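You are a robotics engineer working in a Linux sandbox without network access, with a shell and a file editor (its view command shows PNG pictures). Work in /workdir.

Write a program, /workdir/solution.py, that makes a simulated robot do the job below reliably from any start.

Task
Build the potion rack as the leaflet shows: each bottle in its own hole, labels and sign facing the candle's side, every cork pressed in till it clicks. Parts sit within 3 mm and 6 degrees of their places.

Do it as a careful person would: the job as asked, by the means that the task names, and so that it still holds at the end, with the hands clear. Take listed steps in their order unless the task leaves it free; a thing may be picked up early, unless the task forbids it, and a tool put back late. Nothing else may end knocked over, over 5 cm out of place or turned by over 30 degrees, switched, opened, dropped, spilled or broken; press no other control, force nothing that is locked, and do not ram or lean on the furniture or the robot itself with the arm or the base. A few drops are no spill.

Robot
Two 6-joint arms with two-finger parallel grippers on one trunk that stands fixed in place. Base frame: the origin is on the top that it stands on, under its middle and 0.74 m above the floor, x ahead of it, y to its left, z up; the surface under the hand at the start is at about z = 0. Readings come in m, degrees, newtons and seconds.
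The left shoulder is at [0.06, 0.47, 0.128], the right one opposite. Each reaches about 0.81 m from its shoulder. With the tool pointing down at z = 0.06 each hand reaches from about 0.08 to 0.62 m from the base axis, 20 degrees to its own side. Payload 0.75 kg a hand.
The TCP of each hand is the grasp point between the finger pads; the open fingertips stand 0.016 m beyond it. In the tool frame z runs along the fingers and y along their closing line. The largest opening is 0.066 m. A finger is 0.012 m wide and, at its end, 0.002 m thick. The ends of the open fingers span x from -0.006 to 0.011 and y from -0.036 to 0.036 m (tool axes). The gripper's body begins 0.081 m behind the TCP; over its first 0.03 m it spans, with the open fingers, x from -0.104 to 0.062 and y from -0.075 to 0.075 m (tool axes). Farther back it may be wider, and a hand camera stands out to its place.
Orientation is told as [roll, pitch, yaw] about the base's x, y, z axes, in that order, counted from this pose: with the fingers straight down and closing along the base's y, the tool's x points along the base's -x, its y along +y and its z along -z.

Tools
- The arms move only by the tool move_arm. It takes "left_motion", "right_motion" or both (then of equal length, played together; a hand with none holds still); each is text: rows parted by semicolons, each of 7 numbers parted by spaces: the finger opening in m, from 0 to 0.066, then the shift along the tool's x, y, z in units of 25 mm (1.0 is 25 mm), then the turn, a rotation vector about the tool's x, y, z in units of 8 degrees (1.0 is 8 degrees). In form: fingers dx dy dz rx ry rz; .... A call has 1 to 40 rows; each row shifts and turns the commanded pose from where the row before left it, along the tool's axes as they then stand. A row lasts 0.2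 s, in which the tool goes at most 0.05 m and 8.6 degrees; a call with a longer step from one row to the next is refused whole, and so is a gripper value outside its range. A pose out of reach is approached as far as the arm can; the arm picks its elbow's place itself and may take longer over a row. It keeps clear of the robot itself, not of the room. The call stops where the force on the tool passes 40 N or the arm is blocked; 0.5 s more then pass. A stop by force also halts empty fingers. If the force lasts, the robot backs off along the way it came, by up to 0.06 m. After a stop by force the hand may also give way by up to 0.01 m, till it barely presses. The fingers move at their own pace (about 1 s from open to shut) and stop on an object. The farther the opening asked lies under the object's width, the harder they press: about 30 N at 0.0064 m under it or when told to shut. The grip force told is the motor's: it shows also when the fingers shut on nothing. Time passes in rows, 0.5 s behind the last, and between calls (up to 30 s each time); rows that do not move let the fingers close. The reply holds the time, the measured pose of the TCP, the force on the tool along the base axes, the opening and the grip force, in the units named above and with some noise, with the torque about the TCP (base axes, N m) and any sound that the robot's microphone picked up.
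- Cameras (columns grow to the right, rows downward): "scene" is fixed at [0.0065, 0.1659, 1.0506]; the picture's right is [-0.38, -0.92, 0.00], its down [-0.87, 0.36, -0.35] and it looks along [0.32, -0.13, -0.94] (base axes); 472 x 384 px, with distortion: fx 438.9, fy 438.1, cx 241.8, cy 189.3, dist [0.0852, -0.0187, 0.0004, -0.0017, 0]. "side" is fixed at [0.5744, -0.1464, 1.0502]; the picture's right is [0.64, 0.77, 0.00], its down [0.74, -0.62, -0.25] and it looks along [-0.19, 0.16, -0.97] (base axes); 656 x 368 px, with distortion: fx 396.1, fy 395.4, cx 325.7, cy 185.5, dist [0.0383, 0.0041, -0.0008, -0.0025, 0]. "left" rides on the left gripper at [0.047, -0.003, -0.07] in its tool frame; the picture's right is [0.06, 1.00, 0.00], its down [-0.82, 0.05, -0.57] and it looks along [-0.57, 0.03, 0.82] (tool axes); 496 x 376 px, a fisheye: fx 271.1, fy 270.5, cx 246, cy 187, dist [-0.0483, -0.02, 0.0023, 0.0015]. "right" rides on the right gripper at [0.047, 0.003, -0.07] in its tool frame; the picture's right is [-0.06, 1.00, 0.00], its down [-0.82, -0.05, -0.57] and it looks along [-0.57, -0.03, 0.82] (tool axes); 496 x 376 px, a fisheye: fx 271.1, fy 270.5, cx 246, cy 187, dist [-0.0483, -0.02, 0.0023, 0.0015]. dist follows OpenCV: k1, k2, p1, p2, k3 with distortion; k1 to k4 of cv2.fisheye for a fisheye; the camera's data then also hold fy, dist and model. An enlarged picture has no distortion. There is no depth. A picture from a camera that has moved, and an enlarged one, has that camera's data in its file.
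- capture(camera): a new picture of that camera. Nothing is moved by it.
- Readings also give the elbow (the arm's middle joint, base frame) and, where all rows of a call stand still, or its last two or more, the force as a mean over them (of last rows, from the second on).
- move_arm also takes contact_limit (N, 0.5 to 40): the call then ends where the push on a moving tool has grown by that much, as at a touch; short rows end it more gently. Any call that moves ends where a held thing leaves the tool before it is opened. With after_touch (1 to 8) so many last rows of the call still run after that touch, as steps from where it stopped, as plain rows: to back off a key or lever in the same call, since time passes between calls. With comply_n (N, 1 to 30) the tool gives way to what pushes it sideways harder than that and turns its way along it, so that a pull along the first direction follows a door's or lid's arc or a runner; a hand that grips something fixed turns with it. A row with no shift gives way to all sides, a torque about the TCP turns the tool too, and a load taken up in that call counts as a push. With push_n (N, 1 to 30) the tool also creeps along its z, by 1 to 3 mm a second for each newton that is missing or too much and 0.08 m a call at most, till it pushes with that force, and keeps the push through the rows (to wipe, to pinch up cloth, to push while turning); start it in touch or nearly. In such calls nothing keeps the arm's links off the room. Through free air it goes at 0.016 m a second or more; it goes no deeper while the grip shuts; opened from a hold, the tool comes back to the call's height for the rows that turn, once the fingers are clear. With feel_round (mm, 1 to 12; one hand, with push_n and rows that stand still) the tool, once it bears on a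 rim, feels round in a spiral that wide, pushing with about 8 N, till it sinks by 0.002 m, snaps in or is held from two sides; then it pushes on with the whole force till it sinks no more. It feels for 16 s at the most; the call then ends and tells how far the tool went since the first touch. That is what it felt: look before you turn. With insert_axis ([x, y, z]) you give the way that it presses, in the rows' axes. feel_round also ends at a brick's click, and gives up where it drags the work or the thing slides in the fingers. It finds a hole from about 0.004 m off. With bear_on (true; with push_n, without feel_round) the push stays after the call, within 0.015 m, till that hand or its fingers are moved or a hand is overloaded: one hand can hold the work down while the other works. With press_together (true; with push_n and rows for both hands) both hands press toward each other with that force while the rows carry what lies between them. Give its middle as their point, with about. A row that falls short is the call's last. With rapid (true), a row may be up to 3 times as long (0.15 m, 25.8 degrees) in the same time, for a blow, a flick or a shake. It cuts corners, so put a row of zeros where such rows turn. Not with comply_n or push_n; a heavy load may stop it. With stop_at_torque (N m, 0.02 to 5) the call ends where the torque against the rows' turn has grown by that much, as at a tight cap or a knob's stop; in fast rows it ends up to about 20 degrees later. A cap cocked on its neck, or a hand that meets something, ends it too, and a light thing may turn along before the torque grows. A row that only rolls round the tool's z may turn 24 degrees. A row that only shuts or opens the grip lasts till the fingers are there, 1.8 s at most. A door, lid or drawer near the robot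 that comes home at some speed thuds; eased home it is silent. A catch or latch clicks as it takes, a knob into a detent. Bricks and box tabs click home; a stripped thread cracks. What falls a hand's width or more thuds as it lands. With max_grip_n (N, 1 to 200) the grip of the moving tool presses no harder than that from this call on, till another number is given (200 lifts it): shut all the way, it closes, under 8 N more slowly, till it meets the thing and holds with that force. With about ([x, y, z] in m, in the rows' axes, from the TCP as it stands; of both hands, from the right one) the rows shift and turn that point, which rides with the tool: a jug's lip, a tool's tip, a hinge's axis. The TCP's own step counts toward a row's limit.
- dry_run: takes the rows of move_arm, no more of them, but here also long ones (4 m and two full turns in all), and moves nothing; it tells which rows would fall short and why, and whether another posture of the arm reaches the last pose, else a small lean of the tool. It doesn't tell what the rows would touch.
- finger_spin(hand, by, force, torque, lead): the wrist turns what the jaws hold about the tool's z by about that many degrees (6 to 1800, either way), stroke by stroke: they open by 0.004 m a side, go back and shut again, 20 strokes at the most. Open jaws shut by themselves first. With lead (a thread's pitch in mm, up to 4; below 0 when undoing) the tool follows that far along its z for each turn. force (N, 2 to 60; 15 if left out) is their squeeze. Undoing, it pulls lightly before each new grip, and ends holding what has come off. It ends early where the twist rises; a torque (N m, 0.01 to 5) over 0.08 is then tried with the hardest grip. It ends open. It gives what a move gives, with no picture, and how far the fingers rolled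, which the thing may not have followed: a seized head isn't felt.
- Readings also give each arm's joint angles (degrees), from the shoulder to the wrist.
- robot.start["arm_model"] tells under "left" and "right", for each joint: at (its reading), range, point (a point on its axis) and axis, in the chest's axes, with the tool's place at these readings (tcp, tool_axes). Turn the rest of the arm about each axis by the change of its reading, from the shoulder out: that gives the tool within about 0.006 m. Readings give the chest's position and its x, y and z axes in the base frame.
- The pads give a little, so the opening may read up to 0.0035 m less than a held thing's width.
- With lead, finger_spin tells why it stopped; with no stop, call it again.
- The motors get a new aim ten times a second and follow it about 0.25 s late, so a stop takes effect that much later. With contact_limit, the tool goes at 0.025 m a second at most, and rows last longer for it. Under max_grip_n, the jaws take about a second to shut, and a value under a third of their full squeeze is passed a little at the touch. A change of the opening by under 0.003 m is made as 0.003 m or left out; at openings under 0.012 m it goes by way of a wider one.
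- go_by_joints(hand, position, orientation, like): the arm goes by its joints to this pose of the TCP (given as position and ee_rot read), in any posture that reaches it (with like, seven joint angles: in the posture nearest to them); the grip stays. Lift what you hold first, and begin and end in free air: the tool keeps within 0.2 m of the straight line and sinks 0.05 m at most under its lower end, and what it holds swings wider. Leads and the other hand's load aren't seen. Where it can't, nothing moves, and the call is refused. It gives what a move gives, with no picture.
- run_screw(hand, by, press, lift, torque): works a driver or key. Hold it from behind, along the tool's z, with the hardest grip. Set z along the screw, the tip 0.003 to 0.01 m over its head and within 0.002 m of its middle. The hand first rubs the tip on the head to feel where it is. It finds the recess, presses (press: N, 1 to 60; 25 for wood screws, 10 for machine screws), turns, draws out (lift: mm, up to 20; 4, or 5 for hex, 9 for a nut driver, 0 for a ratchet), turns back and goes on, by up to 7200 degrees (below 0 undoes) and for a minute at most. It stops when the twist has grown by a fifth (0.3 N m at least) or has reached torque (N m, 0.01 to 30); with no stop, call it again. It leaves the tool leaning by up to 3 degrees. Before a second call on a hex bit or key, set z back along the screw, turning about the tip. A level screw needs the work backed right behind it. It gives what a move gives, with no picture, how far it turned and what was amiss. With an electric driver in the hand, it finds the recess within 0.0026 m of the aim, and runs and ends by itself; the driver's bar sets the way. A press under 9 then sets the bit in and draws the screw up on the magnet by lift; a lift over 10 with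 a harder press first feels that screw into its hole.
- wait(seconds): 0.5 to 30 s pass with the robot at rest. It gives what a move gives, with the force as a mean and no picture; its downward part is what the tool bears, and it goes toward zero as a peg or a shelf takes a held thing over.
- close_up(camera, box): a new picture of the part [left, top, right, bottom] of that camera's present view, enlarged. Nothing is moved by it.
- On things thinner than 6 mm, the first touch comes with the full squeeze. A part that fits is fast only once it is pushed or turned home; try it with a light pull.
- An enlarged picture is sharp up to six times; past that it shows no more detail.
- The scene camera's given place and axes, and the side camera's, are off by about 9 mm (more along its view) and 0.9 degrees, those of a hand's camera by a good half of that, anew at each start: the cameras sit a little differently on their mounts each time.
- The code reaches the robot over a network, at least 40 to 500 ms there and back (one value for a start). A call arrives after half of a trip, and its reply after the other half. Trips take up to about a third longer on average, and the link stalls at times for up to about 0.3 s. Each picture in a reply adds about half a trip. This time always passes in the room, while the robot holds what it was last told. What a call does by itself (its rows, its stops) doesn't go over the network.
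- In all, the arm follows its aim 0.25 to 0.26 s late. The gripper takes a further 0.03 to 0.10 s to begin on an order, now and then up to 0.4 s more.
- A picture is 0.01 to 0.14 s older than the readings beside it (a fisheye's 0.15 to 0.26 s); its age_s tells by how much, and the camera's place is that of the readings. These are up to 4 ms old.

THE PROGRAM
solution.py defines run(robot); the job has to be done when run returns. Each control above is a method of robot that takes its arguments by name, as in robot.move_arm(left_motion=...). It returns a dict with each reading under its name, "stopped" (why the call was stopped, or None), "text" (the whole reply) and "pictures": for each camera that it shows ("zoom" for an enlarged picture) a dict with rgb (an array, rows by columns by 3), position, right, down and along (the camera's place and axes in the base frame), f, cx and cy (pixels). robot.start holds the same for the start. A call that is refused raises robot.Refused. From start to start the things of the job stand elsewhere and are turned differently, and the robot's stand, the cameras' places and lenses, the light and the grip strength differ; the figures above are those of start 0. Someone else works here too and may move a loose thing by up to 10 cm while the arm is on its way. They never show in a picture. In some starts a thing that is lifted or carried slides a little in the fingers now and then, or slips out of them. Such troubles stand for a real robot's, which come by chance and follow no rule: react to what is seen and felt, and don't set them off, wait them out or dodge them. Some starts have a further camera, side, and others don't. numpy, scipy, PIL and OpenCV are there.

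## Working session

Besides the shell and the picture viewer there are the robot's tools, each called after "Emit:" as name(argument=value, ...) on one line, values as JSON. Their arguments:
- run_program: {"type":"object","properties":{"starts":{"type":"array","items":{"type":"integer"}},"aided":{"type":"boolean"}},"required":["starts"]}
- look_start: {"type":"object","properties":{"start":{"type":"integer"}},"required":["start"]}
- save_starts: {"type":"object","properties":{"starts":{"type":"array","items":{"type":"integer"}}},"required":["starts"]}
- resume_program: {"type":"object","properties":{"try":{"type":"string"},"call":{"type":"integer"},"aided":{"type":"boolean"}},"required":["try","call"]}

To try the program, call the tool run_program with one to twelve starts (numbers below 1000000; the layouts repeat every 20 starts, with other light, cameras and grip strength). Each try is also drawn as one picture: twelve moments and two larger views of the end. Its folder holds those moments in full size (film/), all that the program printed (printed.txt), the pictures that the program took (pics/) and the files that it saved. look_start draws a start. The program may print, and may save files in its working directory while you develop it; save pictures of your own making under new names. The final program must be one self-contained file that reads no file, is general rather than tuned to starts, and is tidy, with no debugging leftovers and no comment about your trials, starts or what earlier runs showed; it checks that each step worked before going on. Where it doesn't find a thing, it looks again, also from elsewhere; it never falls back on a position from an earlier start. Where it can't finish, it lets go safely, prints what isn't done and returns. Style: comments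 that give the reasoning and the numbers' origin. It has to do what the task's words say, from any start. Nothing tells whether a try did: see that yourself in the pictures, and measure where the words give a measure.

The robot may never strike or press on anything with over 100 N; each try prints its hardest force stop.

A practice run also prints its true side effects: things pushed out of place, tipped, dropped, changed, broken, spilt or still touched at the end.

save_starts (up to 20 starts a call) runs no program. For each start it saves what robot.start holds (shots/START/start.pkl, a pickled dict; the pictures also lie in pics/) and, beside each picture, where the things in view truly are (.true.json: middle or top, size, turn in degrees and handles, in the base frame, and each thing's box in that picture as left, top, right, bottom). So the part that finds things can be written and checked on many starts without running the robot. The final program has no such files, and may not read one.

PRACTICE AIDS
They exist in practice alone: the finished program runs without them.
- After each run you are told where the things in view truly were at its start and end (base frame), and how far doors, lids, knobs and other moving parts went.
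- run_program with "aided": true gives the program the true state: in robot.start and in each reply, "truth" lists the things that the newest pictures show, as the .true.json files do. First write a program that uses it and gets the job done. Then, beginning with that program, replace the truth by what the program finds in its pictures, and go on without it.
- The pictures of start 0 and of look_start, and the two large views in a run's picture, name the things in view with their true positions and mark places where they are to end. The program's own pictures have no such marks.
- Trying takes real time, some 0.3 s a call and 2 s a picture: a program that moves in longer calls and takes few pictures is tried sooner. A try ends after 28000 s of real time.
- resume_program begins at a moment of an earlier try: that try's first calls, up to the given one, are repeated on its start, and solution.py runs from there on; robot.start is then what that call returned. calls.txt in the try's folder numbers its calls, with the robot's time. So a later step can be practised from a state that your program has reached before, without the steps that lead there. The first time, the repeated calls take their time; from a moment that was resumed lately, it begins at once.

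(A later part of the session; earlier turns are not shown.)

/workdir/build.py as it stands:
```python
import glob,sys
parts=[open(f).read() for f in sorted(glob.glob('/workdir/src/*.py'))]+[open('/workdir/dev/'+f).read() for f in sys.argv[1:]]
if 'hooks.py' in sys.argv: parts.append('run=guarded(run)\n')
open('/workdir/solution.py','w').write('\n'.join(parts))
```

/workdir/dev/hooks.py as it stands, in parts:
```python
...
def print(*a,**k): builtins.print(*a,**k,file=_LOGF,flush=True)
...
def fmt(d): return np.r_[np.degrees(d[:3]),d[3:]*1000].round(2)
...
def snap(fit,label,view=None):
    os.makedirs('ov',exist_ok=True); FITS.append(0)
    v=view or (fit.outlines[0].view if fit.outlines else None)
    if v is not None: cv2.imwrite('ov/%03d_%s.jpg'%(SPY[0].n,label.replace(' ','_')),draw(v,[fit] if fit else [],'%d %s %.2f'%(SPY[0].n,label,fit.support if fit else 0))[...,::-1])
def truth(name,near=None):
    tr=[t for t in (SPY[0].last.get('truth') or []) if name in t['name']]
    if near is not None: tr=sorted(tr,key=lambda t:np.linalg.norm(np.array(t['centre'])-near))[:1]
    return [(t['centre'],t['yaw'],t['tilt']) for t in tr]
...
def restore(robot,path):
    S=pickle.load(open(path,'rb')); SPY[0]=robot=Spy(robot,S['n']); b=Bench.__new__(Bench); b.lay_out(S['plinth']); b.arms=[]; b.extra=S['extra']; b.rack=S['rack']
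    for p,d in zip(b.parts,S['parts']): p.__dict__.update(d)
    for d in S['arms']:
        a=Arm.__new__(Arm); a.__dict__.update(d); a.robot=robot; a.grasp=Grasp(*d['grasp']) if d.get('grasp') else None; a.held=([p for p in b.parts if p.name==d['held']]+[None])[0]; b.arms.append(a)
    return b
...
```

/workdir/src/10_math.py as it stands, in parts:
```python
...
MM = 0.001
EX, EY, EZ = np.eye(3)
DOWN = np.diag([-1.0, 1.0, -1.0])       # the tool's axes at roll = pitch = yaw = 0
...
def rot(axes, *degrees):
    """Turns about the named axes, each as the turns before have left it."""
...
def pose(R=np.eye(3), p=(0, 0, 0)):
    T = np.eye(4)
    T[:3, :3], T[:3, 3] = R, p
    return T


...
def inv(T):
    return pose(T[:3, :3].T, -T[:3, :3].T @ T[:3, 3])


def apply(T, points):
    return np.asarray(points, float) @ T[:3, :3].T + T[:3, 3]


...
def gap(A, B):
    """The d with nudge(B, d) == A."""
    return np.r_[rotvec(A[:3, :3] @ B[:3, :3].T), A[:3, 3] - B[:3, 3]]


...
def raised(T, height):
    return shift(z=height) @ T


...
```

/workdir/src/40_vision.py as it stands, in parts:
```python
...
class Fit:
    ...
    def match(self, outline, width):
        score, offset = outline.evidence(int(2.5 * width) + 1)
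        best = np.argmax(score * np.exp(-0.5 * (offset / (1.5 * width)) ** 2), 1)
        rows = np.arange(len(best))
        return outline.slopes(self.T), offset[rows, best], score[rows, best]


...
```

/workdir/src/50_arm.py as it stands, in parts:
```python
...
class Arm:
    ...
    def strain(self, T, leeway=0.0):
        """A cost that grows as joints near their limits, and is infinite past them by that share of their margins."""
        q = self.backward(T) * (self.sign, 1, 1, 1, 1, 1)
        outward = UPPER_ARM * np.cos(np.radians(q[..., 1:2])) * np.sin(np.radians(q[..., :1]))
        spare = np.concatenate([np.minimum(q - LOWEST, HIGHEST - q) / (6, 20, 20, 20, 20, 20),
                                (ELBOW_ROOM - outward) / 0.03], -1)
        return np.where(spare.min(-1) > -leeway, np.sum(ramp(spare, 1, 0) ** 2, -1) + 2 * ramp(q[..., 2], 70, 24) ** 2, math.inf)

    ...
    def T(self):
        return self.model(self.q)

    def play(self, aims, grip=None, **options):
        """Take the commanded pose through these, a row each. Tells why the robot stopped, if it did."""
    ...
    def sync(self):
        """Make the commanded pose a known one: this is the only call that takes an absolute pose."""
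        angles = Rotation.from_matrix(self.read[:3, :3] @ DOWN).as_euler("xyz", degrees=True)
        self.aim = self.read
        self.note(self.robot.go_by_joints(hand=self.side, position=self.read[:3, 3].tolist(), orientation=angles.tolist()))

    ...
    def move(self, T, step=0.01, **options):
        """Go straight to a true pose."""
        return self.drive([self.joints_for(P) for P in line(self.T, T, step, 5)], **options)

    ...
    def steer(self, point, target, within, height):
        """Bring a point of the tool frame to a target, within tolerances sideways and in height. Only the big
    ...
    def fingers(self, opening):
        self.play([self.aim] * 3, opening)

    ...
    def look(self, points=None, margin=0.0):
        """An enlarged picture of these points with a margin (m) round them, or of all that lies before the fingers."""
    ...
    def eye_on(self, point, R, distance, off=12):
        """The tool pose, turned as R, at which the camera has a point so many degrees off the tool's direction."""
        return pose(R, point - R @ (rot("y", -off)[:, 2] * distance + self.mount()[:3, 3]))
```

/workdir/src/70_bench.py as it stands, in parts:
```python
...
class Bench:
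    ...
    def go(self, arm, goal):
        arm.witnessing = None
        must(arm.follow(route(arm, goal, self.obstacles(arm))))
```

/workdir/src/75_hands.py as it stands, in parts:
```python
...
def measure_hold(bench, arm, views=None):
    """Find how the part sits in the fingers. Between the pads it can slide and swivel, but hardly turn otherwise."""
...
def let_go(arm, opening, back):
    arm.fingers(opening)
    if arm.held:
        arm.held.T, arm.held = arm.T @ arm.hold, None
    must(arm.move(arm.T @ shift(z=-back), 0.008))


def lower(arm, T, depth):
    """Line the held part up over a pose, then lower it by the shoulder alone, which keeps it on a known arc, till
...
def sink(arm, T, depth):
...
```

```bash
cd /workdir && ls pics | head -60; ls runs | tail -12; tail -40 runs/050_start16/log.txt; cat runs/050_start16/printed.txt | tail -30; cat shots/0/pics/*scene*.true.json 2>/dev/null | head -c 3000
```

```text
m.png
m1.png
scenes0.png
scenes1.png
040_start0
041_start0
042_start16
043_start16
044_start16
045_start16
046_start16
047_start16
048_start16
049_start16
050_start16
050_start7
2 [ 0.16 -0.42 -0.56  1.1   1.3   0.76] [-0.9 -2.4  7. ] [-0.16, 0.09, -0.14] [ 0.09  0.06  0.24  0.39 -0.32 -0.43] [  66.9   49.5   68.7  -24.3   38.1 -142.4]
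   hold cork of the green bottle 1.0 0.94 [-0.01 -0.05 -0.   -0.05 -0.08  0.04] 0.0173
3 [ 0.58 -0.78 -0.54  1.88  2.97  0.47] [ 0.2  1.5 12. ] [-0.13, 0.07, -0.1] [ 0.1   0.29  0.91  0.62 -0.19 -0.51] [  67.    49.4   68.9  -25.    37.3 -141.8]
4 [ 1.12 -1.13 -0.3   1.46  2.19  0.3 ] [ 2.9  6.3 12.7] [-0.06, 0.03, -0.13] [ 0.19  0.25  1.15  0.61  0.28 -0.23] [  66.9   49.9   70.   -25.6   36.1 -141.3]
5 [ 1.49 -1.33 -0.42  0.83  1.84  0.34] [ 3.5  7.3 15. ] [-0.04, 0.0, -0.07] [ 0.16  0.24  1.57  0.72  0.23 -0.39] [  67.    50.1   70.6  -26.2   35.4 -140.5]
   hold cork of the green bottle 0.97 0.89 [-0.    0.4  -0.    0.26 -0.04 -0.13] 0.0173
6 [ 2.03 -1.78 -0.39  0.49  1.13  0.55] [ 3.9  6.2 16.3] [-0.02, 0.0, -0.05] [ 0.14  0.04  1.69  0.75  0.22 -0.36] [  67.1   50.4   71.3  -26.6   34.8 -140. ]
7 [ 2.36 -2.04 -0.27  0.17  0.39  0.73] [ 4.1  8.5 17.7] [-0.01, -0.01, -0.09] [ 0.13 -0.32  1.53  0.87  0.44 -0.35] [  67.1   50.8   72.   -27.1   34.1 -139.5]
8 [ 2.56 -2.14 -0.23  0.26  0.63  0.67] [ 2.   6.1 18.7] [-0.06, 0.01, -0.11] [ 0.13 -0.54  1.68  0.74  0.33 -0.15] [  67.1   50.8   72.2  -27.3   33.7 -139.4]
   hold cork of the green bottle 0.93 0.9 [ 0.01  1.08  0.    0.45  0.07 -0.18] 0.0173
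9 [ 3.63 -3.02 -0.33  0.63  0.66  1.04] [ 1.3  5.9 20.2] [-0.08, 0.04, -0.11] [ 0.13 -0.83  1.65  0.83  0.36 -0.32] [  67.1   50.9   72.6  -27.7   33.2 -138.8]
10 [ 3.89 -3.19 -0.3   0.78  0.9   1.  ] [ 2.7  5.4 22. ] [-0.05, -0.03, -0.09] [ 0.13 -1.03  1.77  0.83  0.37 -0.25] [  67.1   51.    72.8  -28.1   32.8 -138.4]
11 [ 4.22 -3.44 -0.27  0.77  0.94  0.96] [ 2.6  6.4 24.2] [-0.08, -0.02, -0.08] [ 0.11 -1.26  1.8   1.04  0.49 -0.37] [  67.1   51.1   73.3  -28.8   32.1 -137.8]
   hold cork of the green bottle 0.91 0.88 [0.   0.82 0.   0.21 0.04 0.19] 0.0173
12 [ 5.   -4.25 -0.2   1.    1.28  0.91] [ 2.3  5.5 24.8] [-0.02, 0.0, -0.11] [ 0.1  -1.46  1.93  1.1   0.46 -0.28] [  67.1   51.2   73.6  -29.2   31.7 -137.4]
13 [ 5.33 -4.37 -0.01  1.03  1.37  0.71] [ 1.5  7.  26.4] [-0.04, -0.04, -0.12] [ 0.17 -1.66  2.03  0.84  0.63  0.14] [  67.1   51.3   74.   -29.4   31.  -137.2]
   hold cork of the green bottle 0.93 0.89 [0.   0.85 0.   0.29 0.06 0.06] 0.0173
[ 5.88 -5.08 -0.11  1.16  1.4   0.84]
Traceback (most recent call last):
  File "solution.py", line 1998, in run
    try: f(robot)
         ~^^^^^^^
  File "solution.py", line 2015, in run
    SPY[0]=robot=Spy(robot); b=Bench(robot); prepare(b); checkpoint(b,'found'); build(b)
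                                                                                ~~~~~^^^
  File "solution.py", line 1906, in build
    advance(bench, part, failures < 2 or not bench.holder(part) or part.kind.flat)
    ~~~~~~~^^^^^^^^^^^^^^^^^^^^^^^^^^^^^^^^^^^^^^^^^^^^^^^^^^^^^^^^^^^^^^^^^^^^^^^
  File "solution.py", line 1878, in advance
    (set_in if move.final else put_down)(bench, move)
    ~~~~~~~~~~~~~~~~~~~~~~~~~~~~~~~~~~~~^^^^^^^^^^^^^
  File "solution.py", line 1847, in set_in
    goal = thread(bench, arm, turned) if part.kind is not CORK_KIND else cork_experiment(bench, arm, turned)
                                                                         ~~~~~~~~~~~~~~~^^^^^^^^^^^^^^^^^^^^
  File "solution.py", line 2013, in cork_experiment
    measure_hold(b,arm); print(fmt(gap(arm.T@arm.hold,goal))); raise Done()
                                                               ^^^^^^^^^^^^
<run_path>.Done

CRASH Done() [('build', 1906), ('advance', 1878), ('set_in', 1847), ('cork_experiment', 2013)]
  FAIL right end 193 the fingers missed the right end
CRASH Done() [('build', 1906), ('advance', 1878), ('set_in', 1847), ('cork_experiment', 2013)]
{"time_s": 0.0, "things": [{"name": "rack end", "centre": [0.46, 0.275, 0.069], "size": [0.006, 0.054, 0.123], "yaw": -90.0, "tilt": 0, "foot_top_z": [0.008, 0.131], "box": [115, 163, 131, 187]}, {"name": "rack end", "centre": [0.46, -0.305, 0.069], "size": [0.006, 0.054, 0.123], "yaw": -90.0, "tilt": 0, "foot_top_z": [0.008, 0.131]}, {"name": "holed shelf", "centre": [0.237, -0.015, 0.018], "size": [0.216, 0.054, 0.004], "yaw": -90.0, "tilt": 0, "foot_top_z": [0.016, 0.02], "box": [226, 193, 314, 244]}, {"name": "potion bottle", "centre": [0.574, 0.299, 0.033], "size": [0.03, 0.03, 0.066], "yaw": -45.0, "tilt": 0, "foot_top_z":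 [0.0, 0.066], "box": [93, 135, 114, 157]}, {"name": "potion bottle", "centre": [0.211, -0.394, 0.033], "size": [0.03, 0.03, 0.066], "yaw": -139.0, "tilt": 0, "foot_top_z": [0.0, 0.066], "box": [400, 159, 422, 181]}, {"name": "potion bottle", "centre": [0.264, 0.26, 0.041], "size": [0.03, 0.03, 0.066], "yaw": 153.0, "tilt": 0, "foot_top_z": [0.008, 0.074], "box": [150, 240, 168, 258]}, {"name": "potion bottle", "centre": [0.486, -0.163, 0.041], "size": [0.03, 0.03, 0.066], "yaw": -86.0, "tilt": 0, "foot_top_z": [0.008, 0.074], "box": [274, 100, 290, 123]}, {"name": "potions sign", "centre": [0.47, -0.015, 0.027], "size": [0.216, 0.004, 0.038], "yaw": -90.0, "tilt": 0, "foot_top_z": [0.008, 0.046], "box": [204, 121, 271, 148]}, {"name": "resin candle", "centre": [0.563, -0.291, 0.03], "size": [0.016, 0.016, 0.06], "yaw": 22.0, "tilt": 0, "foot_top_z": [0.0, 0.06]}, {"name": "cork stopper", "centre": [0.171, -0.088, 0.01], "size": [0.019, 0.019, 0.019], "yaw": 13.0, "tilt": 0, "foot_top_z": [0.0, 0.019], "box": [303, 226, 311, 235]}, {"name": "cork stopper", "centre": [0.219, -0.275, 0.018], "size": [0.019, 0.019, 0.019], "yaw": 14.0, "tilt": 0, "foot_top_z": [0.008, 0.027], "box": [362, 181, 371, 189]}, {"name": "cork stopper", "centre": [0.374, 0.2, 0.018], "size": [0.019, 0.019, 0.019], "yaw": 121.0, "tilt": 0, "foot_top_z": [0.008, 0.027], "box": [164, 197, 172, 205]}, {"name": "cork stopper", "centre": [0.305, -0.228, 0.018], "size": [0.019, 0.019, 0.019], "yaw": 58.0, "tilt": 0, "foot_top_z": [0.008, 0.027], "box": [330, 159, 338, 168]}, {"name": "potion rack plinth", "centre": [0.335, -0.015, 0.015], "size": [0.236, 0.084, 0.013], "yaw": -90.0, "tilt": 0, "foot_top_z": [0.008, 0.021], "box": [205, 153, 302, 217]}, {"name": "potion project board", "centre": [0.355, -0.015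, 0.008], "size": [0.66, 0.33, 0.016], "yaw": -90.0, "tilt": 0, "foot_top_z": [0.0, 0.016], "box": [106, 95, 394, 290]}, {"name": "potion leaflet", "centre": [0.616, -0.015, 0.133], "size": [0.42, 0.193, 0.265], "yaw": -90.0, "tilt": 0, "foot_top_z": [0.0, 0.265], "box": [105, -8, 297, 150]}]}
```

View /workdir/start0/pics/000_scene.png

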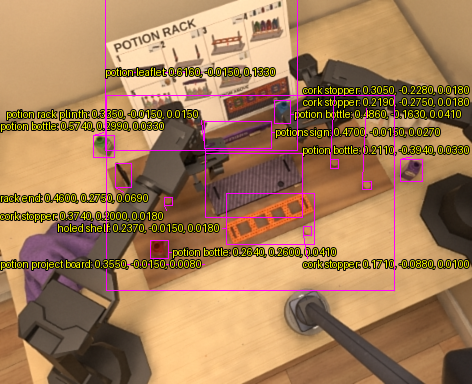

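```bash
cd /workdir && tail -30 runs/050_start7/calls.txt | cut -c1-220; grep -il click runs/*/calls.txt runs/*/log.txt runs/*/printed.txt | head; tail -60 runs/050_start7/log.txt | head -45 | cut -c1-220; ls runs/050_start7
```

```text
509 940.4 s move_arm
510 941.6 s move_arm
511 942.8 s move_arm
512 944.0 s move_arm
513 945.2 s wait
514 945.5 s close_up
515 946.9 s move_arm
516 948.1 s move_arm
517 949.3 s move_arm
518 950.6 s wait
519 950.8 s close_up
520 952.2 s move_arm
521 953.4 s move_arm
522 954.5 s move_arm
523 955.8 s wait
524 956.1 s close_up
525 957.5 s move_arm
526 958.6 s move_arm
527 959.8 s move_arm
528 961.1 s wait
529 961.4 s close_up
530 962.8 s move_arm
531 963.9 s move_arm
532 965.1 s move_arm
533 966.4 s wait
534 966.7 s close_up
535 968.0 s move_arm
536 969.2 s move_arm
537 970.5 s wait
538 970.8 s close_up
   down [-0.02  0.1  -0.16  1.31 -0.41  0.34] [ 1.3  1.4 13.6]
   down 6 [ 0.27 -0.31  0.02  0.79  0.62  0.52] [ 6.1  5.3 14. ]
   rack right 0.86 [ 0.23 -0.24  0.05 -0.62 -0.89 -0.39]
   CHECK blue bottle 0.85 0.79 [-0.47  0.04 -0.03] [-0.   0.7  0.6]
CHECKPOINT blue_bottle call 481
plan cork of the green bottle 3.38 [('left', [-0.0, 10.0], 0.1, 0.3, [347.0, 55.0, 79.0], 0)]
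   pre cork of the green bottle 1.0 0.92 148 [-0.67 -0.64  0.21 -0.17 -0.09 -0.07]
   at grasp [-0.01  0.35  0.01 -1.03  0.66 -2.  ] 6 [-0.23  0.14  0.01 -0.53 -0.14 -1.11]
   hold cork of the green bottle 1.0 0.97 [ 0.06  3.9   0.    1.31  0.01 -1.35] 0.0173
plan cork of the green bottle 3.23 [('left', [-0.0, 6.0], 0.0, 0.2, [347.0, 55.0, 79.0], 0)]
   rack left 0.73 [-0.   -0.12  0.23 -0.76 -0.94  0.04]
   hold cork of the green bottle 0.95 0.91 [ 0.02 -0.77  0.   -0.07 -0.22 -0.12] 0.0172
   host green bottle 0.82 [-0.14 -0.17 -0.03]
CHECKPOINT cork1h call 502
      lined 6      sink [0.1 0.2 2.4] [ 0.3 -0.2  0.1] [ 0.2  0.  -3.8] [ 0.2 -0.1 -6.4] [-4.7  5.9 -0.1]
0.00636000887851014
   hold cork of the green bottle 1.0 0.98 [ 0.01 -0.07 -0.   -0.19  0.    0.63] 0.0172
CHECKPOINT cork1m call 514
0 [ 0.1   0.28 -0.18  0.79 -0.78  1.  ] [-1.  -0.4  5.6] [0.19, 0.09, -0.02] [ 0.11  0.07 -0.73 -0.05  0.34 -0.17] [ -53.5   51.4   63.9   -5.    71.7 -141.1]
1 [-0.2   0.19 -0.17  1.52 -1.91  0.61] [ 2.4 -3.  13.3] [0.18, 0.15, -0.05] [ 0.05  0.23  0.01  0.05  0.05 -0.22] [ -53.4   51.3   63.9   -5.1   71.4 -141.1]
2 [-0.71 -0.2  -0.13  1.38 -1.72  0.54] [ 4.1 -4.5 15. ] [0.18, 0.09, -0.01] [ 0.05  0.05  0.23  0.05  0.29 -0.18] [ -53.4   51.9   64.8   -5.1   70.3 -141. ]
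   hold cork of the green bottle 1.0 0.99 [ 0.02  0.    0.   -0.05 -0.01  0.14] 0.0172
3 [-1.22 -0.5  -0.09  1.01 -1.1   0.41] [ 4.2 -5.2 15.2] [0.03, 0.04, -0.05] [ 0.02 -0.23  0.3   0.13  0.51 -0.21] [ -53.4   52.4   65.8   -5.2   69.3 -140.9]
4 [-1.43 -0.7  -0.06  0.88 -0.89  0.32] [ 4.  -6.2 17.4] [0.1, 0.1, 0.01] [ 0.02 -0.34  0.67  0.08  0.32 -0.15] [ -53.4   52.7   66.3   -5.2   68.8 -140.9]
5 [-1.83 -0.99 -0.02  0.7  -0.66  0.35] [ 4.7 -7.  18.7] [0.07, 0.09, -0.02] [ 0.   -0.68  0.66  0.09  0.48 -0.14] [ -53.4   53.1   67.1   -5.2   68.  -140.9]
   hold cork of the green bottle 1.0 0.99 [ 0.   -0.08 -0.    0.   -0.02 -0.09] 0.0172
6 [-1.85 -1.06  0.09  0.45 -0.29  0.24] [ 4.4 -4.9 20.3] [0.09, 0.07, -0.04] [ 0.01 -0.9   0.85  0.04  0.23  0.02] [ -53.4   53.3   67.4   -5.2   67.7 -141. ]
7 [-2.16 -1.26  0.12  0.32 -0.22 -0.44] [ 4.7 -6.3 22.2] [0.08, 0.11, -0.03] [-0.01 -1.22  0.75  0.08  0.37  0.01] [ -53.4   53.6   68.    -5.2   67.  -141. ]
8 [-2.46 -1.45  0.15  0.49 -0.55 -0.62] [ 3.8 -3.9 25.5] [0.14, 0.16, 0.02] [-0.03 -1.5   0.82  0.1   0.39  0.02] [ -53.4   53.7   68.4   -5.3   66.5 -140.9]
   hold cork of the green bottle 1.0 0.99 [-0.01 -1.17 -0.   -0.12 -0.04 -0.87] 0.0173
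9 [-1.6  -1.62  0.2   0.57 -0.6   0.23] [ 4.  -4.3 27.9] [0.12, 0.2, -0.03] [-0.02 -1.74  0.99  0.12  0.34  0.07] [ -53.4   53.9   68.7   -5.3   65.9 -140.9]
10 [-1.8  -1.82  0.23  0.54 -0.69  0.15] [ 2.9 -4.5 29.4] [0.13, 0.23, -0.03] [ 0.02 -1.9   1.27  0.06  0.17  0.17] [ -53.5   54.1   69.1   -5.3   65.5 -140.9]
11 [-2.21 -2.    0.27  0.51 -0.85  0.18] [ 3.4 -4.9 32. ] [0.14, 0.22, -0.07] [ 0.02 -2.17  1.39  0.16  0.23  0.18] [ -53.4   54.4   69.6   -5.4   64.8 -140.9]
   hold cork of the green bottle 1.0 0.99 [-0.01 -0.04 -0.    0.04 -0.02 -0.1 ] 0.0173
12 [-2.58 -2.28  0.12  0.48 -1.04  0.21] [ 4.3 -5.2 33.8] [0.13, 0.25, -0.08] [ 0.06 -2.44  1.48  0.2   0.35  0.05] [ -53.4   54.7   70.2   -5.5   64.1 -140.6]
13 [-2.89 -2.47  0.16  0.55 -1.16  0.23] [ 3.3 -5.7 36.4] [0.12, 0.27, -0.04] [ 0.1  -2.61  1.77  0.21  0.25  0.14] [ -53.4   54.9   70.6   -5.5   63.5 -140.6]
   hold cork of the green bottle 1.0 0.99 [-0.01 -0.05 -0.   -0.01 -0.01  0.  ] 0.0173
[-3.01 -2.49  0.21  0.45 -1.22  0.24]
Traceback (most recent call last):
  File "solution.py", line 1998, in run
    try: f(robot)
         ~^^^^^^^
  File "solution.py", line 2015, in run
    SPY[0]=robot=Spy(robot); b=Bench(robot); prepare(b); checkpoint(b,'found'); build(b)
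                                                                                ~~~~~^^^
calls.txt
ck_blue_bottle.pkl
ck_cork1h.pkl
ck_cork1m.pkl
ck_found.pkl
ck_green_bottle.pkl
ck_left_end.pkl
ck_purple_bottle.pkl
ck_red_bottle.pkl
ck_right_end.pkl
ck_shelf.pkl
film
film.png
log
log.txt
ov
pics
printed.txt
solution.py
```

```bash
cd /workdir && cat > dev/e14.py <<'EOF'
def show(a,tag):
    r=a.reply; print(tag,{k:v for k,v in r.items() if k not in('text','pictures','truth') and not re.match('right|chest|left_joint|left_elbow',k)}); print('    TEXT',r['text'][-500:].replace('\n',' | '))
def run(robot):
    b=restore(robot,'/workdir/runs/050_start7/ck_cork1h.pkl'); arm=b.arms[1]; p=arm.held; goal=b.extra
    mouth=raised(goal,p.kind.entry); print(lower(arm,mouth,4.5*MM)); show(arm,'lowered'); measure_hold(b,arm)
    print(truth('cork',goal[:3,3]),truth('bottle',goal[:3,3]))
    axis=(arm.T[:3,:3].T@-EZ).tolist()
    for n in (8,15,22,30):
        s=arm.play([arm.aim]*12,push_n=n,insert_axis=axis,feel_round=2); show(arm,'push %d'%n); measure_hold(b,arm); print(fmt(gap(arm.T@arm.hold,goal)))
        print(truth('cork',goal[:3,3]),truth('bottle',goal[:3,3]))
        arm.sync()
    arm.move(raised(arm.T,0.02),0.004); show(arm,'pulled'); measure_hold(b,arm)
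    print(truth('cork',goal[:3,3]),truth('bottle',goal[:3,3]))
EOF
python3 build.py hooks.py e14.py
```

```text
(no output)
```

Emit:
resume_program(try="050_start7", call=502, aided=true)

```text
start 7: the program ran to its end; ended at 1026 s after 28 calls; force stops 0; side effects: po cork2 is still touched; picture: runs/051_start7/film.png
truly, at the start (base frame, m): rack end middle [0.46, 0.275, 0.069], turned -90.0 degrees; rack end middle [0.46, -0.305, 0.069], turned -90.0 degrees; holed shelf middle [0.237, -0.015, 0.018], turned -90.0 degrees; potion bottle middle [0.384, 0.239, 0.041], turned 141.0 degrees; potion bottle middle [0.285, -0.192, 0.041], turned 148.0 degrees; potion bottle middle [0.393, 0.16, 0.041], turned -156.0 degrees; potion bottle middle [0.394, -0.314, 0.041], turned -43.0 degrees; potions sign middle [0.47, -0.015, 0.027], turned -90.0 degrees; resin candle middle [0.269, -0.331, 0.038], turned 27.0 degrees; cork stopper middle [0.272, 0.133, 0.018], turned 15.0 degrees; cork stopper middle [0.406, -0.111, 0.018], turned 142.0 degrees; cork stopper middle [0.558, 0.299, 0.01], turned -95.0 degrees; cork stopper middle [0.125, -0.102, 0.01], turned -164.0 degrees; potion rack plinth middle [0.335, -0.015, 0.015], turned -90.0 degrees; potion project board middle [0.355, -0.015, 0.008], turned -90.0 degrees; potion leaflet middle [0.616, -0.015, 0.133], turned -90.0 degrees
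truly, at the end (base frame, m): rack end middle [0.346, 0.087, 0.074], turned 90.0 degrees; rack end middle [0.346, -0.107, 0.074], turned -90.0 degrees; holed shelf middle [0.345, -0.013, 0.041], turned 90.0 degrees; potion bottle middle [0.345, 0.057, 0.054], turned -90.0 degrees; potion bottle middle [0.346, 0.01, 0.054], turned -90.0 degrees; potion bottle middle [0.346, -0.036, 0.054], turned -90.0 degrees; potion bottle middle [0.346, -0.082, 0.054], turned -90.0 degrees; potions sign middle [0.47, -0.015, 0.027], turned -90.0 degrees; resin candle middle [0.269, -0.331, 0.038], turned 27.0 degrees; cork stopper middle [0.272, 0.133, 0.018], turned 15.0 degrees; cork stopper middle [0.406, -0.111, 0.018], turned 142.0 degrees; cork stopper middle [0.345, 0.056, 0.108], turned -135.0 degrees; cork stopper middle [0.125, -0.102, 0.01], turned -164.0 degrees; potion rack plinth middle [0.334, -0.015, 0.015], turned -90.0 degrees; potion project board middle [0.355, -0.015, 0.008], turned -90.0 degrees; cotton napkin middle [0.354, -0.488, 0.023], its own corners [[0.36, -0.498, 0.001], [0.314, -0.584, 0.001], [0.379, -0.514, 0.001], [0.401, -0.366, 0.001]], 21% lying open
```

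```bash
cd /workdir && cat runs/051_start7/log.txt | cut -c1-900
```

```text
      lined 3      sink [-0.1 -0.6  3.1] [ 0.2 -0.3 -1. ] [ 0.1 -0.1 -4. ] [ 0.4 -0.4 -4.8] [-2.8  2.   0.3]
0.004752945928880731
lowered {'stopped': None, 'clock': 940.5, 'left_position': [0.3462, 0.0557, 0.1057], 'left_ee_rot': [0.3, 7.5, 89.3], 'left_contact_force': [-2.8, 2.0, 0.3], 'left_wrist_torque': [0.16, 0.09, -0.02], 'left_opening': 0.0172, 'left_gripper_force': 28.8, "left joints allow a turn about the tool's z of": [310.0, -30.0]}
    TEXT elbow: [0.173, 0.3171, 0.3681] | right_position: [0.2791, -0.3749, 0.2453] | right_ee_rot: [-1.3, -2.2, -0.9] | right_contact_force: [1.4, 0.6, 1.0] | right_wrist_torque: [-0.03, 0.01, -0.03] | right_opening: 0.046 | right_gripper_force: 0.1 | right_joint angles: [25.3, -23.6, 0.0, 110.2, -2.2, 92.1, 26.1] | right_elbow: [0.0011, -0.4979, 0.427] | left joints allow a turn about the tool's z of: [310.0, -30.0] | chest position: [-0.0001, 0.0001, 0.1282] | chest axes: [[1.0, 0.0, 0.0], [0.0, 1.0, 0.0], [0.0, 0.0, 1.0]]
   hold cork of the green bottle 0.98 0.98 [ 0.02 -0.04  0.   -0.15 -0.01  0.6 ] 0.0172
[([0.346, 0.053, 0.091], -135.0, 0)] [([0.346, 0.053, 0.054], -90.0, 0)]
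   [512] ['the left tool went since the first touch: [-0.0004, 0.0007, -0.0003]']
push 8 {'stopped': None, 'clock': 959.9, 'left_position': [0.3474, 0.0544, 0.1039], 'left_ee_rot': [-0.4, 8.3, 88.0], 'left_contact_force': [2.1, -3.1, 8.0], 'left_mean force': [-0.45, 1.02, 10.64], 'left_wrist_torque': [-0.21, -0.19, 0.02], 'left_opening': 0.0172, 'left_gripper_force': 28.7, "left joints allow a turn about the tool's z of": [310.0, -30.0], 'the left tool went since the first touch': [-0.0004, 0.0007, -0.0003]}
    TEXT contact_force: [0.7, -0.1, -0.3] | right_mean force: [0.64, 0.32, -0.02] | right_wrist_torque: [0.02, 0.06, -0.03] | right_opening: 0.046 | right_gripper_force: 0.2 | right_joint angles: [25.3, -23.7, 0.0, 110.2, -2.1, 92.1, 26.0] | right_elbow: [-0.0, -0.498, 0.427] | left joints allow a turn about the tool's z of: [310.0, -30.0] | the left tool went since the first touch: [-0.0004, 0.0007, -0.0003] | chest position: [-0.0001, 0.0001, 0.1282] | chest axes: [[1.0, 0.0, 0.0001], [0.0, 1.0, 0.0], [-0.0001, 0.0, 1.0]]
   hold cork of the green bottle 1.0 0.99 [ 0.   -1.05 -0.   -0.36 -0.02 -0.03] 0.0172
[ 0.19 -0.25 -1.08  1.47 -1.55  0.84]
[([0.347, 0.052, 0.09], -136.0, 0)] [([0.348, 0.051, 0.054], -90.0, 0)]
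   [516] ['the left tool went since the first touch: [-0.0011, 0.0019, -0.0002]']
push 15 {'stopped': None, 'clock': 979.6, 'left_position': [0.3463, 0.0567, 0.1036], 'left_ee_rot': [-0.5, 8.7, 87.5], 'left_contact_force': [-0.4, 0.4, 7.3], 'left_mean force': [0.47, -0.26, 10.73], 'left_wrist_torque': [-0.23, -0.14, 0.01], 'left_opening': 0.0172, 'left_gripper_force': 29.8, "left joints allow a turn about the tool's z of": [310.0, -30.0], 'the left tool went since the first touch': [-0.0011, 0.0019, -0.0002]}
    TEXT t_contact_force: [-0.2, 0.3, 0.2] | right_mean force: [0.35, 0.22, -0.01] | right_wrist_torque: [0.03, 0.01, 0.02] | right_opening: 0.046 | right_gripper_force: 0.2 | right_joint angles: [25.3, -23.8, 0.0, 110.2, -2.1, 92.1, 26.0] | right_elbow: [-0.0, -0.498, 0.427] | left joints allow a turn about the tool's z of: [310.0, -30.0] | the left tool went since the first touch: [-0.0011, 0.0019, -0.0002] | chest position: [-0.0001, 0.0001, 0.1282] | chest axes: [[1.0, 0.0, 0.0001], [0.0, 1.0, 0.0], [-0.0001, 0.0, 1.0]]
   hold cork of the green bottle 1.0 0.98 [-0.   -0.62 -0.   -0.1  -0.02 -0.3 ] 0.0172
[ 0.55 -0.32 -1.6   0.24  1.    0.91]
[([0.346, 0.054, 0.09], -137.0, 1)] [([0.346, 0.054, 0.054], -90.0, 0)]
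   [520] ['the left tool went since the first touch: [-0.0003, 0.0009, -0.0001]']
push 22 {'stopped': None, 'clock': 999.5, 'left_position': [0.3457, 0.0579, 0.1034], 'left_ee_rot': [-0.6, 8.9, 88.7], 'left_contact_force': [0.5, -1.1, 7.4], 'left_mean force': [0.32, -0.16, 10.65], 'left_wrist_torque': [-0.22, -0.1, 0.01], 'left_opening': 0.0172, 'left_gripper_force': 28.5, "left joints allow a turn about the tool's z of": [310.0, -30.0], 'the left tool went since the first touch': [-0.0003, 0.0009, -0.0001]}
    TEXT ntact_force: [0.2, -0.1, 0.6] | right_mean force: [0.25, 0.08, -0.03] | right_wrist_torque: [-0.02, 0.02, -0.01] | right_opening: 0.046 | right_gripper_force: 0.1 | right_joint angles: [25.3, -23.8, 0.0, 110.2, -2.1, 92.1, 26.0] | right_elbow: [-0.0, -0.4989, 0.4258] | left joints allow a turn about the tool's z of: [310.0, -30.0] | the left tool went since the first touch: [-0.0003, 0.0009, -0.0001] | chest position: [-0.0001, 0.0001, 0.1282] | chest axes: [[1.0, 0.0, 0.0001], [0.0, 1.0, 0.0], [-0.0001, 0.0, 1.0]]
   hold cork of the green bottle 1.0 0.99 [ 0.   -0.16  0.   -0.11 -0.02  0.04] 0.0172
[ 0.38 -0.46 -0.39 -0.13  1.97  0.58]
[([0.346, 0.055, 0.09], -136.0, 1)] [([0.346, 0.054, 0.054], -90.0, 0)]
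   [524] ['the left tool went since the first touch: [-0.001, 0.0011, -0.0001]']
push 30 {'stopped': None, 'clock': 1019.2, 'left_position': [0.3444, 0.0593, 0.1035], 'left_ee_rot': [-0.8, 9.3, 89.7], 'left_contact_force': [-1.5, 2.4, 4.3], 'left_mean force': [0.53, -0.28, 10.56], 'left_wrist_torque': [-0.21, -0.19, 0.0], 'left_opening': 0.0172, 'left_gripper_force': 29.6, "left joints allow a turn about the tool's z of": [310.0, -30.0], 'the left tool went since the first touch': [-0.001, 0.0011, -0.0001]}
    TEXT t_contact_force: [-0.3, -0.2, 0.8] | right_mean force: [0.12, 0.05, 0.0] | right_wrist_torque: [0.0, 0.0, -0.02] | right_opening: 0.046 | right_gripper_force: 0.1 | right_joint angles: [25.3, -23.9, 0.0, 110.2, -2.1, 92.1, 26.0] | right_elbow: [-0.001, -0.4989, 0.426] | left joints allow a turn about the tool's z of: [310.0, -30.0] | the left tool went since the first touch: [-0.001, 0.0011, -0.0001] | chest position: [-0.0001, 0.0001, 0.1282] | chest axes: [[1.0, 0.0, 0.0001], [0.0, 1.0, 0.0], [-0.0001, 0.0, 1.0]]
   hold cork of the green bottle 1.0 0.98 [-0.   -0.27  0.   -0.01 -0.02 -0.18] 0.0172
[ 0.45 -0.53  0.62 -1.55  3.74  0.96]
[([0.345, 0.056, 0.09], -135.0, 1)] [([0.345, 0.056, 0.054], -91.0, 0)]
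pulled {'stopped': None, 'clock': 1024.1, 'left_position': [0.3439, 0.0594, 0.121], 'left_ee_rot': [-0.2, 8.6, 89.6], 'left_contact_force': [-0.4, 0.4, -3.4], 'left_wrist_torque': [-0.19, -0.08, 0.05], 'left_opening': 0.0172, 'left_gripper_force': 29.1, "left joints allow a turn about the tool's z of": [310.0, -30.0]}
    TEXT lbow: [0.1671, 0.326, 0.3748] | right_position: [0.2784, -0.3751, 0.2464] | right_ee_rot: [-1.2, -2.4, -0.9] | right_contact_force: [-0.1, 0.2, -0.1] | right_wrist_torque: [0.02, 0.02, -0.01] | right_opening: 0.046 | right_gripper_force: 0.1 | right_joint angles: [25.3, -23.9, 0.0, 110.2, -2.1, 92.1, 26.0] | right_elbow: [-0.001, -0.4989, 0.426] | left joints allow a turn about the tool's z of: [310.0, -30.0] | chest position: [-0.0001, 0.0001, 0.1282] | chest axes: [[1.0, 0.0, 0.0], [0.0, 1.0, 0.0], [0.0, 0.0, 1.0]]
   hold cork of the green bottle 0.98 0.97 [-0.   -0.01 -0.    0.05 -0.01 -0.06] 0.0172
[([0.345, 0.056, 0.108], -135.0, 1)] [([0.345, 0.057, 0.054], -90.0, 0)]
```

```bash
cd /workdir && cat > dev/e14.py <<'EOF'
def show(a,tag):
    r=a.reply; print(tag,{k:v for k,v in r.items() if k not in('text','pictures','truth') and not re.match('right|chest|left_joint|left_elbow|left joints',k)})
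def run(robot):
    b=restore(robot,'/workdir/runs/050_start7/ck_cork1h.pkl'); arm=b.arms[1]; p=arm.held; goal=b.extra
    mouth=raised(goal,p.kind.entry); print(lower(arm,mouth,4.5*MM)); show(arm,'lowered'); measure_hold(b,arm)
    print(truth('cork',goal[:3,3]),truth('bottle',goal[:3,3]))
    axis=(arm.T[:3,:3].T@-EZ).tolist()
    for n in (8,15,22,30):
        s=arm.play([arm.aim]*15,push_n=n,insert_axis=axis,bear_on=True); show(arm,'push %d'%n); measure_hold(b,arm); print(fmt(gap(arm.T@arm.hold,goal)),arm.force)
        print(truth('cork',goal[:3,3]),truth('bottle',goal[:3,3]))
    arm.sync()
    arm.move(raised(arm.T,0.02),0.004); show(arm,'pulled'); measure_hold(b,arm)
    print(truth('cork',goal[:3,3]),truth('bottle',goal[:3,3]))
EOF
python3 build.py hooks.py e14.py
```

```text
(no output)
```

Emit:
resume_program(try="050_start7", call=502, aided=true)

```text
start 7: the program ran to its end; ended at 970 s after 26 calls; force stops 0; side effects: po cork2 is still touched; picture: runs/052_start7/film.png
truly, at the start (base frame, m): rack end middle [0.46, 0.275, 0.069], turned -90.0 degrees; rack end middle [0.46, -0.305, 0.069], turned -90.0 degrees; holed shelf middle [0.237, -0.015, 0.018], turned -90.0 degrees; potion bottle middle [0.384, 0.239, 0.041], turned 141.0 degrees; potion bottle middle [0.285, -0.192, 0.041], turned 148.0 degrees; potion bottle middle [0.393, 0.16, 0.041], turned -156.0 degrees; potion bottle middle [0.394, -0.314, 0.041], turned -43.0 degrees; potions sign middle [0.47, -0.015, 0.027], turned -90.0 degrees; resin candle middle [0.269, -0.331, 0.038], turned 27.0 degrees; cork stopper middle [0.272, 0.133, 0.018], turned 15.0 degrees; cork stopper middle [0.406, -0.111, 0.018], turned 142.0 degrees; cork stopper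 middle [0.558, 0.299, 0.01], turned -95.0 degrees; cork stopper middle [0.125, -0.102, 0.01], turned -164.0 degrees; potion rack plinth middle [0.335, -0.015, 0.015], turned -90.0 degrees; potion project board middle [0.355, -0.015, 0.008], turned -90.0 degrees; potion leaflet middle [0.616, -0.015, 0.133], turned -90.0 degrees
truly, at the end (base frame, m): rack end middle [0.349, 0.075, 0.075], turned 90.0 degrees; rack end middle [0.349, -0.119, 0.075], turned -90.0 degrees; holed shelf middle [0.349, -0.019, 0.043], turned 90.0 degrees; potion bottle middle [0.349, 0.05, 0.054], turned -90.0 degrees; potion bottle middle [0.348, 0.004, 0.054], turned -90.0 degrees; potion bottle middle [0.348, -0.042, 0.054], turned -90.0 degrees; potion bottle middle [0.348, -0.088, 0.054], turned -90.0 degrees; potions sign middle [0.47, -0.015, 0.027], turned -90.0 degrees; resin candle middle [0.269, -0.331, 0.038], turned 27.0 degrees; cork stopper middle [0.272, 0.133, 0.018], turned 15.0 degrees; cork stopper middle [0.406, -0.111, 0.018], turned 142.0 degrees; cork stopper middle [0.351, 0.046, 0.108], turned -135.0 degrees; cork stopper middle [0.125, -0.102, 0.01], turned -164.0 degrees; potion rack plinth middle [0.335, -0.016, 0.015], turned -90.0 degrees; potion project board middle [0.355, -0.015, 0.008], turned -90.0 degrees; cotton napkin middle [0.354, -0.488, 0.023], its own corners [[0.36, -0.498, 0.001], [0.314, -0.584, 0.001], [0.379, -0.514, 0.001], [0.401, -0.366, 0.001]], 21% lying open
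```

```bash
cd /workdir && cat runs/052_start7/log.txt | cut -c1-600
```

```text
      lined 4      sink [ 0.2 -0.2  3.3] [0.3 0.  0.4] [ 1.   0.6 -2.2] [ 1.   0.5 -5.5] [-4.   5.8 -1. ]
0.005458959333730598
lowered {'stopped': None, 'clock': 941.6, 'left_position': [0.3468, 0.0565, 0.105], 'left_ee_rot': [0.2, 7.3, 89.3], 'left_contact_force': [-4.0, 5.8, -1.0], 'left_wrist_torque': [-0.07, -0.09, -0.04], 'left_opening': 0.0172, 'left_gripper_force': 29.1}
   hold cork of the green bottle 1.0 0.98 [ 0.02  0.01  0.   -0.15 -0.02  0.63] 0.0172
[([0.347, 0.053, 0.091], -135.0, 1)] [([0.347, 0.053, 0.054], -90.0, 0)]
push 8 {'stopped': None, 'clock': 947.1, 'left_position': [0.3482, 0.0532, 0.1039], 'left_ee_rot': [-0.2, 8.1, 89.4], 'left_contact_force': [0.7, -0.6, 11.9], 'left_mean force': [-0.14, 0.6, 9.52], 'left_still pressing with': 8, 'left_wrist_torque': [0.1, 0.13, 0.01], 'left_opening': 0.0172, 'left_gripper_force': 28.9}
   hold cork of the green bottle 1.0 0.99 [ 0.   -1.38 -0.   -0.42 -0.03 -0.07] 0.0172
[ 0.7  -0.12  0.26  2.42 -2.68  0.86] [ 0.1  0.8 10.3]
[([0.349, 0.05, 0.09], -135.0, 1)] [([0.348, 0.051, 0.054], -90.0, 1)]
push 15 {'stopped': None, 'clock': 952.6, 'left_position': [0.3488, 0.0521, 0.1034], 'left_ee_rot': [-0.5, 8.7, 89.4], 'left_contact_force': [1.1, -0.4, 18.5], 'left_mean force': [0.84, -0.66, 16.88], 'left_still pressing with': 15, 'left_wrist_torque': [0.17, 0.19, 0.0], 'left_opening': 0.0172, 'left_gripper_force': 29.4}
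   hold cork of the green bottle 1.0 0.99 [-0.   -0.75 -0.   -0.18 -0.03 -0.31] 0.0172
[ 0.85 -0.45  0.32  3.14 -3.71  0.55] [ 0.5 -1.5 17.7]
[([0.349, 0.049, 0.089], -135.0, 1)] [([0.349, 0.05, 0.054], -90.0, 1)]
push 22 {'stopped': None, 'clock': 958.1, 'left_position': [0.3494, 0.0513, 0.103], 'left_ee_rot': [-1.1, 9.4, 89.2], 'left_contact_force': [0.0, 1.4, 24.6], 'left_mean force': [-0.38, 0.87, 23.48], 'left_still pressing with': 22, 'left_wrist_torque': [0.22, 0.28, -0.02], 'left_opening': 0.0173, 'left_gripper_force': 29.0}
   hold cork of the green bottle 1.0 0.99 [-0.01 -0.81 -0.   -0.2  -0.04 -0.29] 0.0173
[ 0.9  -0.93  0.27  4.02 -4.59  0.55] [ 0.8  2.  23.9]
[([0.35, 0.048, 0.089], -135.0, 1)] [([0.349, 0.049, 0.054], -90.0, 1)]
push 30 {'stopped': None, 'clock': 963.6, 'left_position': [0.3495, 0.05, 0.103], 'left_ee_rot': [-1.5, 10.1, 89.0], 'left_contact_force': [-2.8, 3.8, 33.3], 'left_mean force': [-2.36, 3.62, 31.76], 'left_still pressing with': 30, 'left_wrist_torque': [0.36, 0.43, -0.13], 'left_opening': 0.0173, 'left_gripper_force': 29.1}
   hold cork of the green bottle 1.0 0.99 [-0.03 -0.89 -0.   -0.29 -0.04  0.01] 0.0173
[ 1.07 -1.32  0.14  4.17 -6.1   0.52] [-2.1  4.6 32.7]
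[([0.35, 0.047, 0.09], -135.0, 2)] [([0.35, 0.048, 0.054], -90.0, 2)]
pulled {'stopped': None, 'clock': 968.6, 'left_position': [0.3499, 0.0492, 0.1209], 'left_ee_rot': [-1.1, 9.7, 89.0], 'left_contact_force': [-0.2, 0.3, -3.7], 'left_wrist_torque': [-0.16, -0.08, 0.03], 'left_opening': 0.0173, 'left_gripper_force': 28.9}
   hold cork of the green bottle 1.0 0.97 [-0.04 -0.29 -0.01 -0.07 -0.05 -0.02] 0.0172
[([0.351, 0.046, 0.108], -135.0, 2)] [([0.349, 0.05, 0.054], -90.0, 0)]
```

```bash
cd /workdir && ls runs/052_start7/ov runs/052_start7/pics | head -30; python3 - <<'EOF'
import cv2,glob,numpy as np
fs=sorted(glob.glob('/workdir/runs/052_start7/pics/*zoom*.png'))
ims=[cv2.imread(f) for f in (fs[0],fs[-2],fs[-1])]
h=420
cv2.imwrite('/workdir/pics/m.png',np.hstack([cv2.resize(i,(int(i.shape[1]*h/i.shape[0]),h),interpolation=cv2.INTER_CUBIC) for i in ims]))
EOF
```

```text
runs/052_start7/ov:
512_hold_cork_of_the_green_bottle.jpg
515_hold_cork_of_the_green_bottle.jpg
518_hold_cork_of_the_green_bottle.jpg
521_hold_cork_of_the_green_bottle.jpg
524_hold_cork_of_the_green_bottle.jpg
528_hold_cork_of_the_green_bottle.jpg

runs/052_start7/pics:
553_zoom.json
553_zoom.png
563_zoom.json
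563_zoom.png
566_zoom.json
566_zoom.png
569_zoom.json
569_zoom.png
572_zoom.json
572_zoom.png
575_zoom.json
575_zoom.png
579_zoom.json
579_zoom.png
```

View /workdir/pics/m.png

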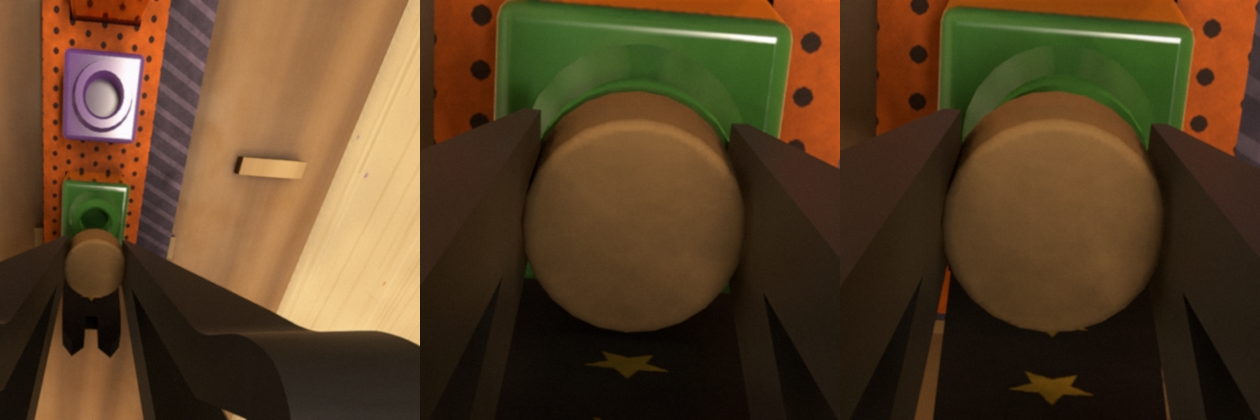

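```bash
cd /workdir && cat > dev/e14.py <<'EOF'
def show(a,tag):
    r=a.reply; print(tag,{k:v for k,v in r.items() if k not in('text','pictures','truth') and not re.match('right|chest|left_joint|left_elbow|left joints',k)})
def run(robot):
    b=restore(robot,'/workdir/runs/050_start7/ck_cork1h.pkl'); arm=b.arms[1]; p=arm.held; goal=b.extra; o=b.arms[0]
    mouth=raised(goal,p.kind.entry); print(lower(arm,mouth,4.5*MM)); show(arm,'lowered'); measure_hold(b,arm)
    print('tips',apply(inv(arm.hold),[(-2.2*MM,0,16*MM),(7.8*MM,0,16*MM)])*1000)
    c=goal[:3,3]+(0,0,0.008)
    best=min(((o.strain(o.eye_on(c,rot('zy',yaw,-lean)@DOWN,0.2,30)),yaw,lean) for yaw in (10,20,30,40) for lean in (40,45,50))); print(best)
    b.go(o,o.eye_on(c,rot('zy',best[1],-best[2])@DOWN,0.2,30))
    def side(tag):
        v=o.look([c],0.025); snap(None,tag,v); print(tag,truth('cork',goal[:3,3]),truth('bottle',goal[:3,3]))
    side('in')
    sink(arm,goal,0); side('down')
    let_go(arm,0.035,0.04); side('free')
    arm.fingers(0); tip=np.array([2.8,0,16])*MM; R=rot('zy',90,3)@DOWN; top=goal[:3,3]+(0,0,0.020)
    T=pose(R,top-R@tip); arm.move(raised(T,0.015)); arm.steer(tip,top+(0,0,0.004),0.7*MM,2*MM); side('above')
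    axis=(arm.T[:3,:3].T@-EZ).tolist()
    for n in (8,15,22,30):
        s=arm.play([arm.aim]*15,push_n=n,insert_axis=axis,bear_on=True); show(arm,'push %d'%n); print((apply(arm.T,tip)-top)*1000); side('push%d'%n)
    arm.sync()
    arm.move(raised(arm.T,0.03),0.004); side('after')
EOF
python3 build.py hooks.py e14.py
```

```text
(no output)
```

Emit:
resume_program(try="050_start7", call=502, aided=true)

```text
start 7: the program ran to its end; ended at 996 s after 44 calls; force stops 0; side effects: none; picture: runs/053_start7/film.png
truly, at the start (base frame, m): rack end middle [0.46, 0.275, 0.069], turned -90.0 degrees; rack end middle [0.46, -0.305, 0.069], turned -90.0 degrees; holed shelf middle [0.237, -0.015, 0.018], turned -90.0 degrees; potion bottle middle [0.384, 0.239, 0.041], turned 141.0 degrees; potion bottle middle [0.285, -0.192, 0.041], turned 148.0 degrees; potion bottle middle [0.393, 0.16, 0.041], turned -156.0 degrees; potion bottle middle [0.394, -0.314, 0.041], turned -43.0 degrees; potions sign middle [0.47, -0.015, 0.027], turned -90.0 degrees; resin candle middle [0.269, -0.331, 0.038], turned 27.0 degrees; cork stopper middle [0.272, 0.133, 0.018], turned 15.0 degrees; cork stopper middle [0.406, -0.111, 0.018], turned 142.0 degrees; cork stopper middle [0.558, 0.299, 0.01], turned -95.0 degrees; cork stopper middle [0.125, -0.102, 0.01], turned -164.0 degrees; potion rack plinth middle [0.335, -0.015, 0.015], turned -90.0 degrees; potion project board middle [0.355, -0.015, 0.008], turned -90.0 degrees; potion leaflet middle [0.616, -0.015, 0.133], turned -90.0 degrees
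truly, at the end (base frame, m): rack end middle [0.348, 0.08, 0.074], turned 90.0 degrees; rack end middle [0.347, -0.114, 0.074], turned -90.0 degrees; holed shelf middle [0.348, -0.017, 0.041], turned 90.0 degrees; potion bottle middle [0.349, 0.052, 0.054], turned -90.0 degrees; potion bottle middle [0.348, 0.006, 0.054], turned -90.0 degrees; potion bottle middle [0.348, -0.04, 0.054], turned -90.0 degrees; potion bottle middle [0.348, -0.086, 0.054], turned -90.0 degrees; potions sign middle [0.47, -0.015, 0.027], turned -90.0 degrees; resin candle middle [0.269, -0.331, 0.038], turned 27.0 degrees; cork stopper middle [0.272, 0.133, 0.018], turned 15.0 degrees; cork stopper middle [0.406, -0.111, 0.018], turned 142.0 degrees; cork stopper middle [0.349, 0.052, 0.089], turned -135.0 degrees; cork stopper middle [0.125, -0.102, 0.01], turned -164.0 degrees; potion rack plinth middle [0.335, -0.016, 0.015], turned -90.0 degrees; potion project board middle [0.355, -0.015, 0.008], turned -90.0 degrees; potion leaflet middle [0.616, -0.015, 0.133], turned -90.0 degrees
```

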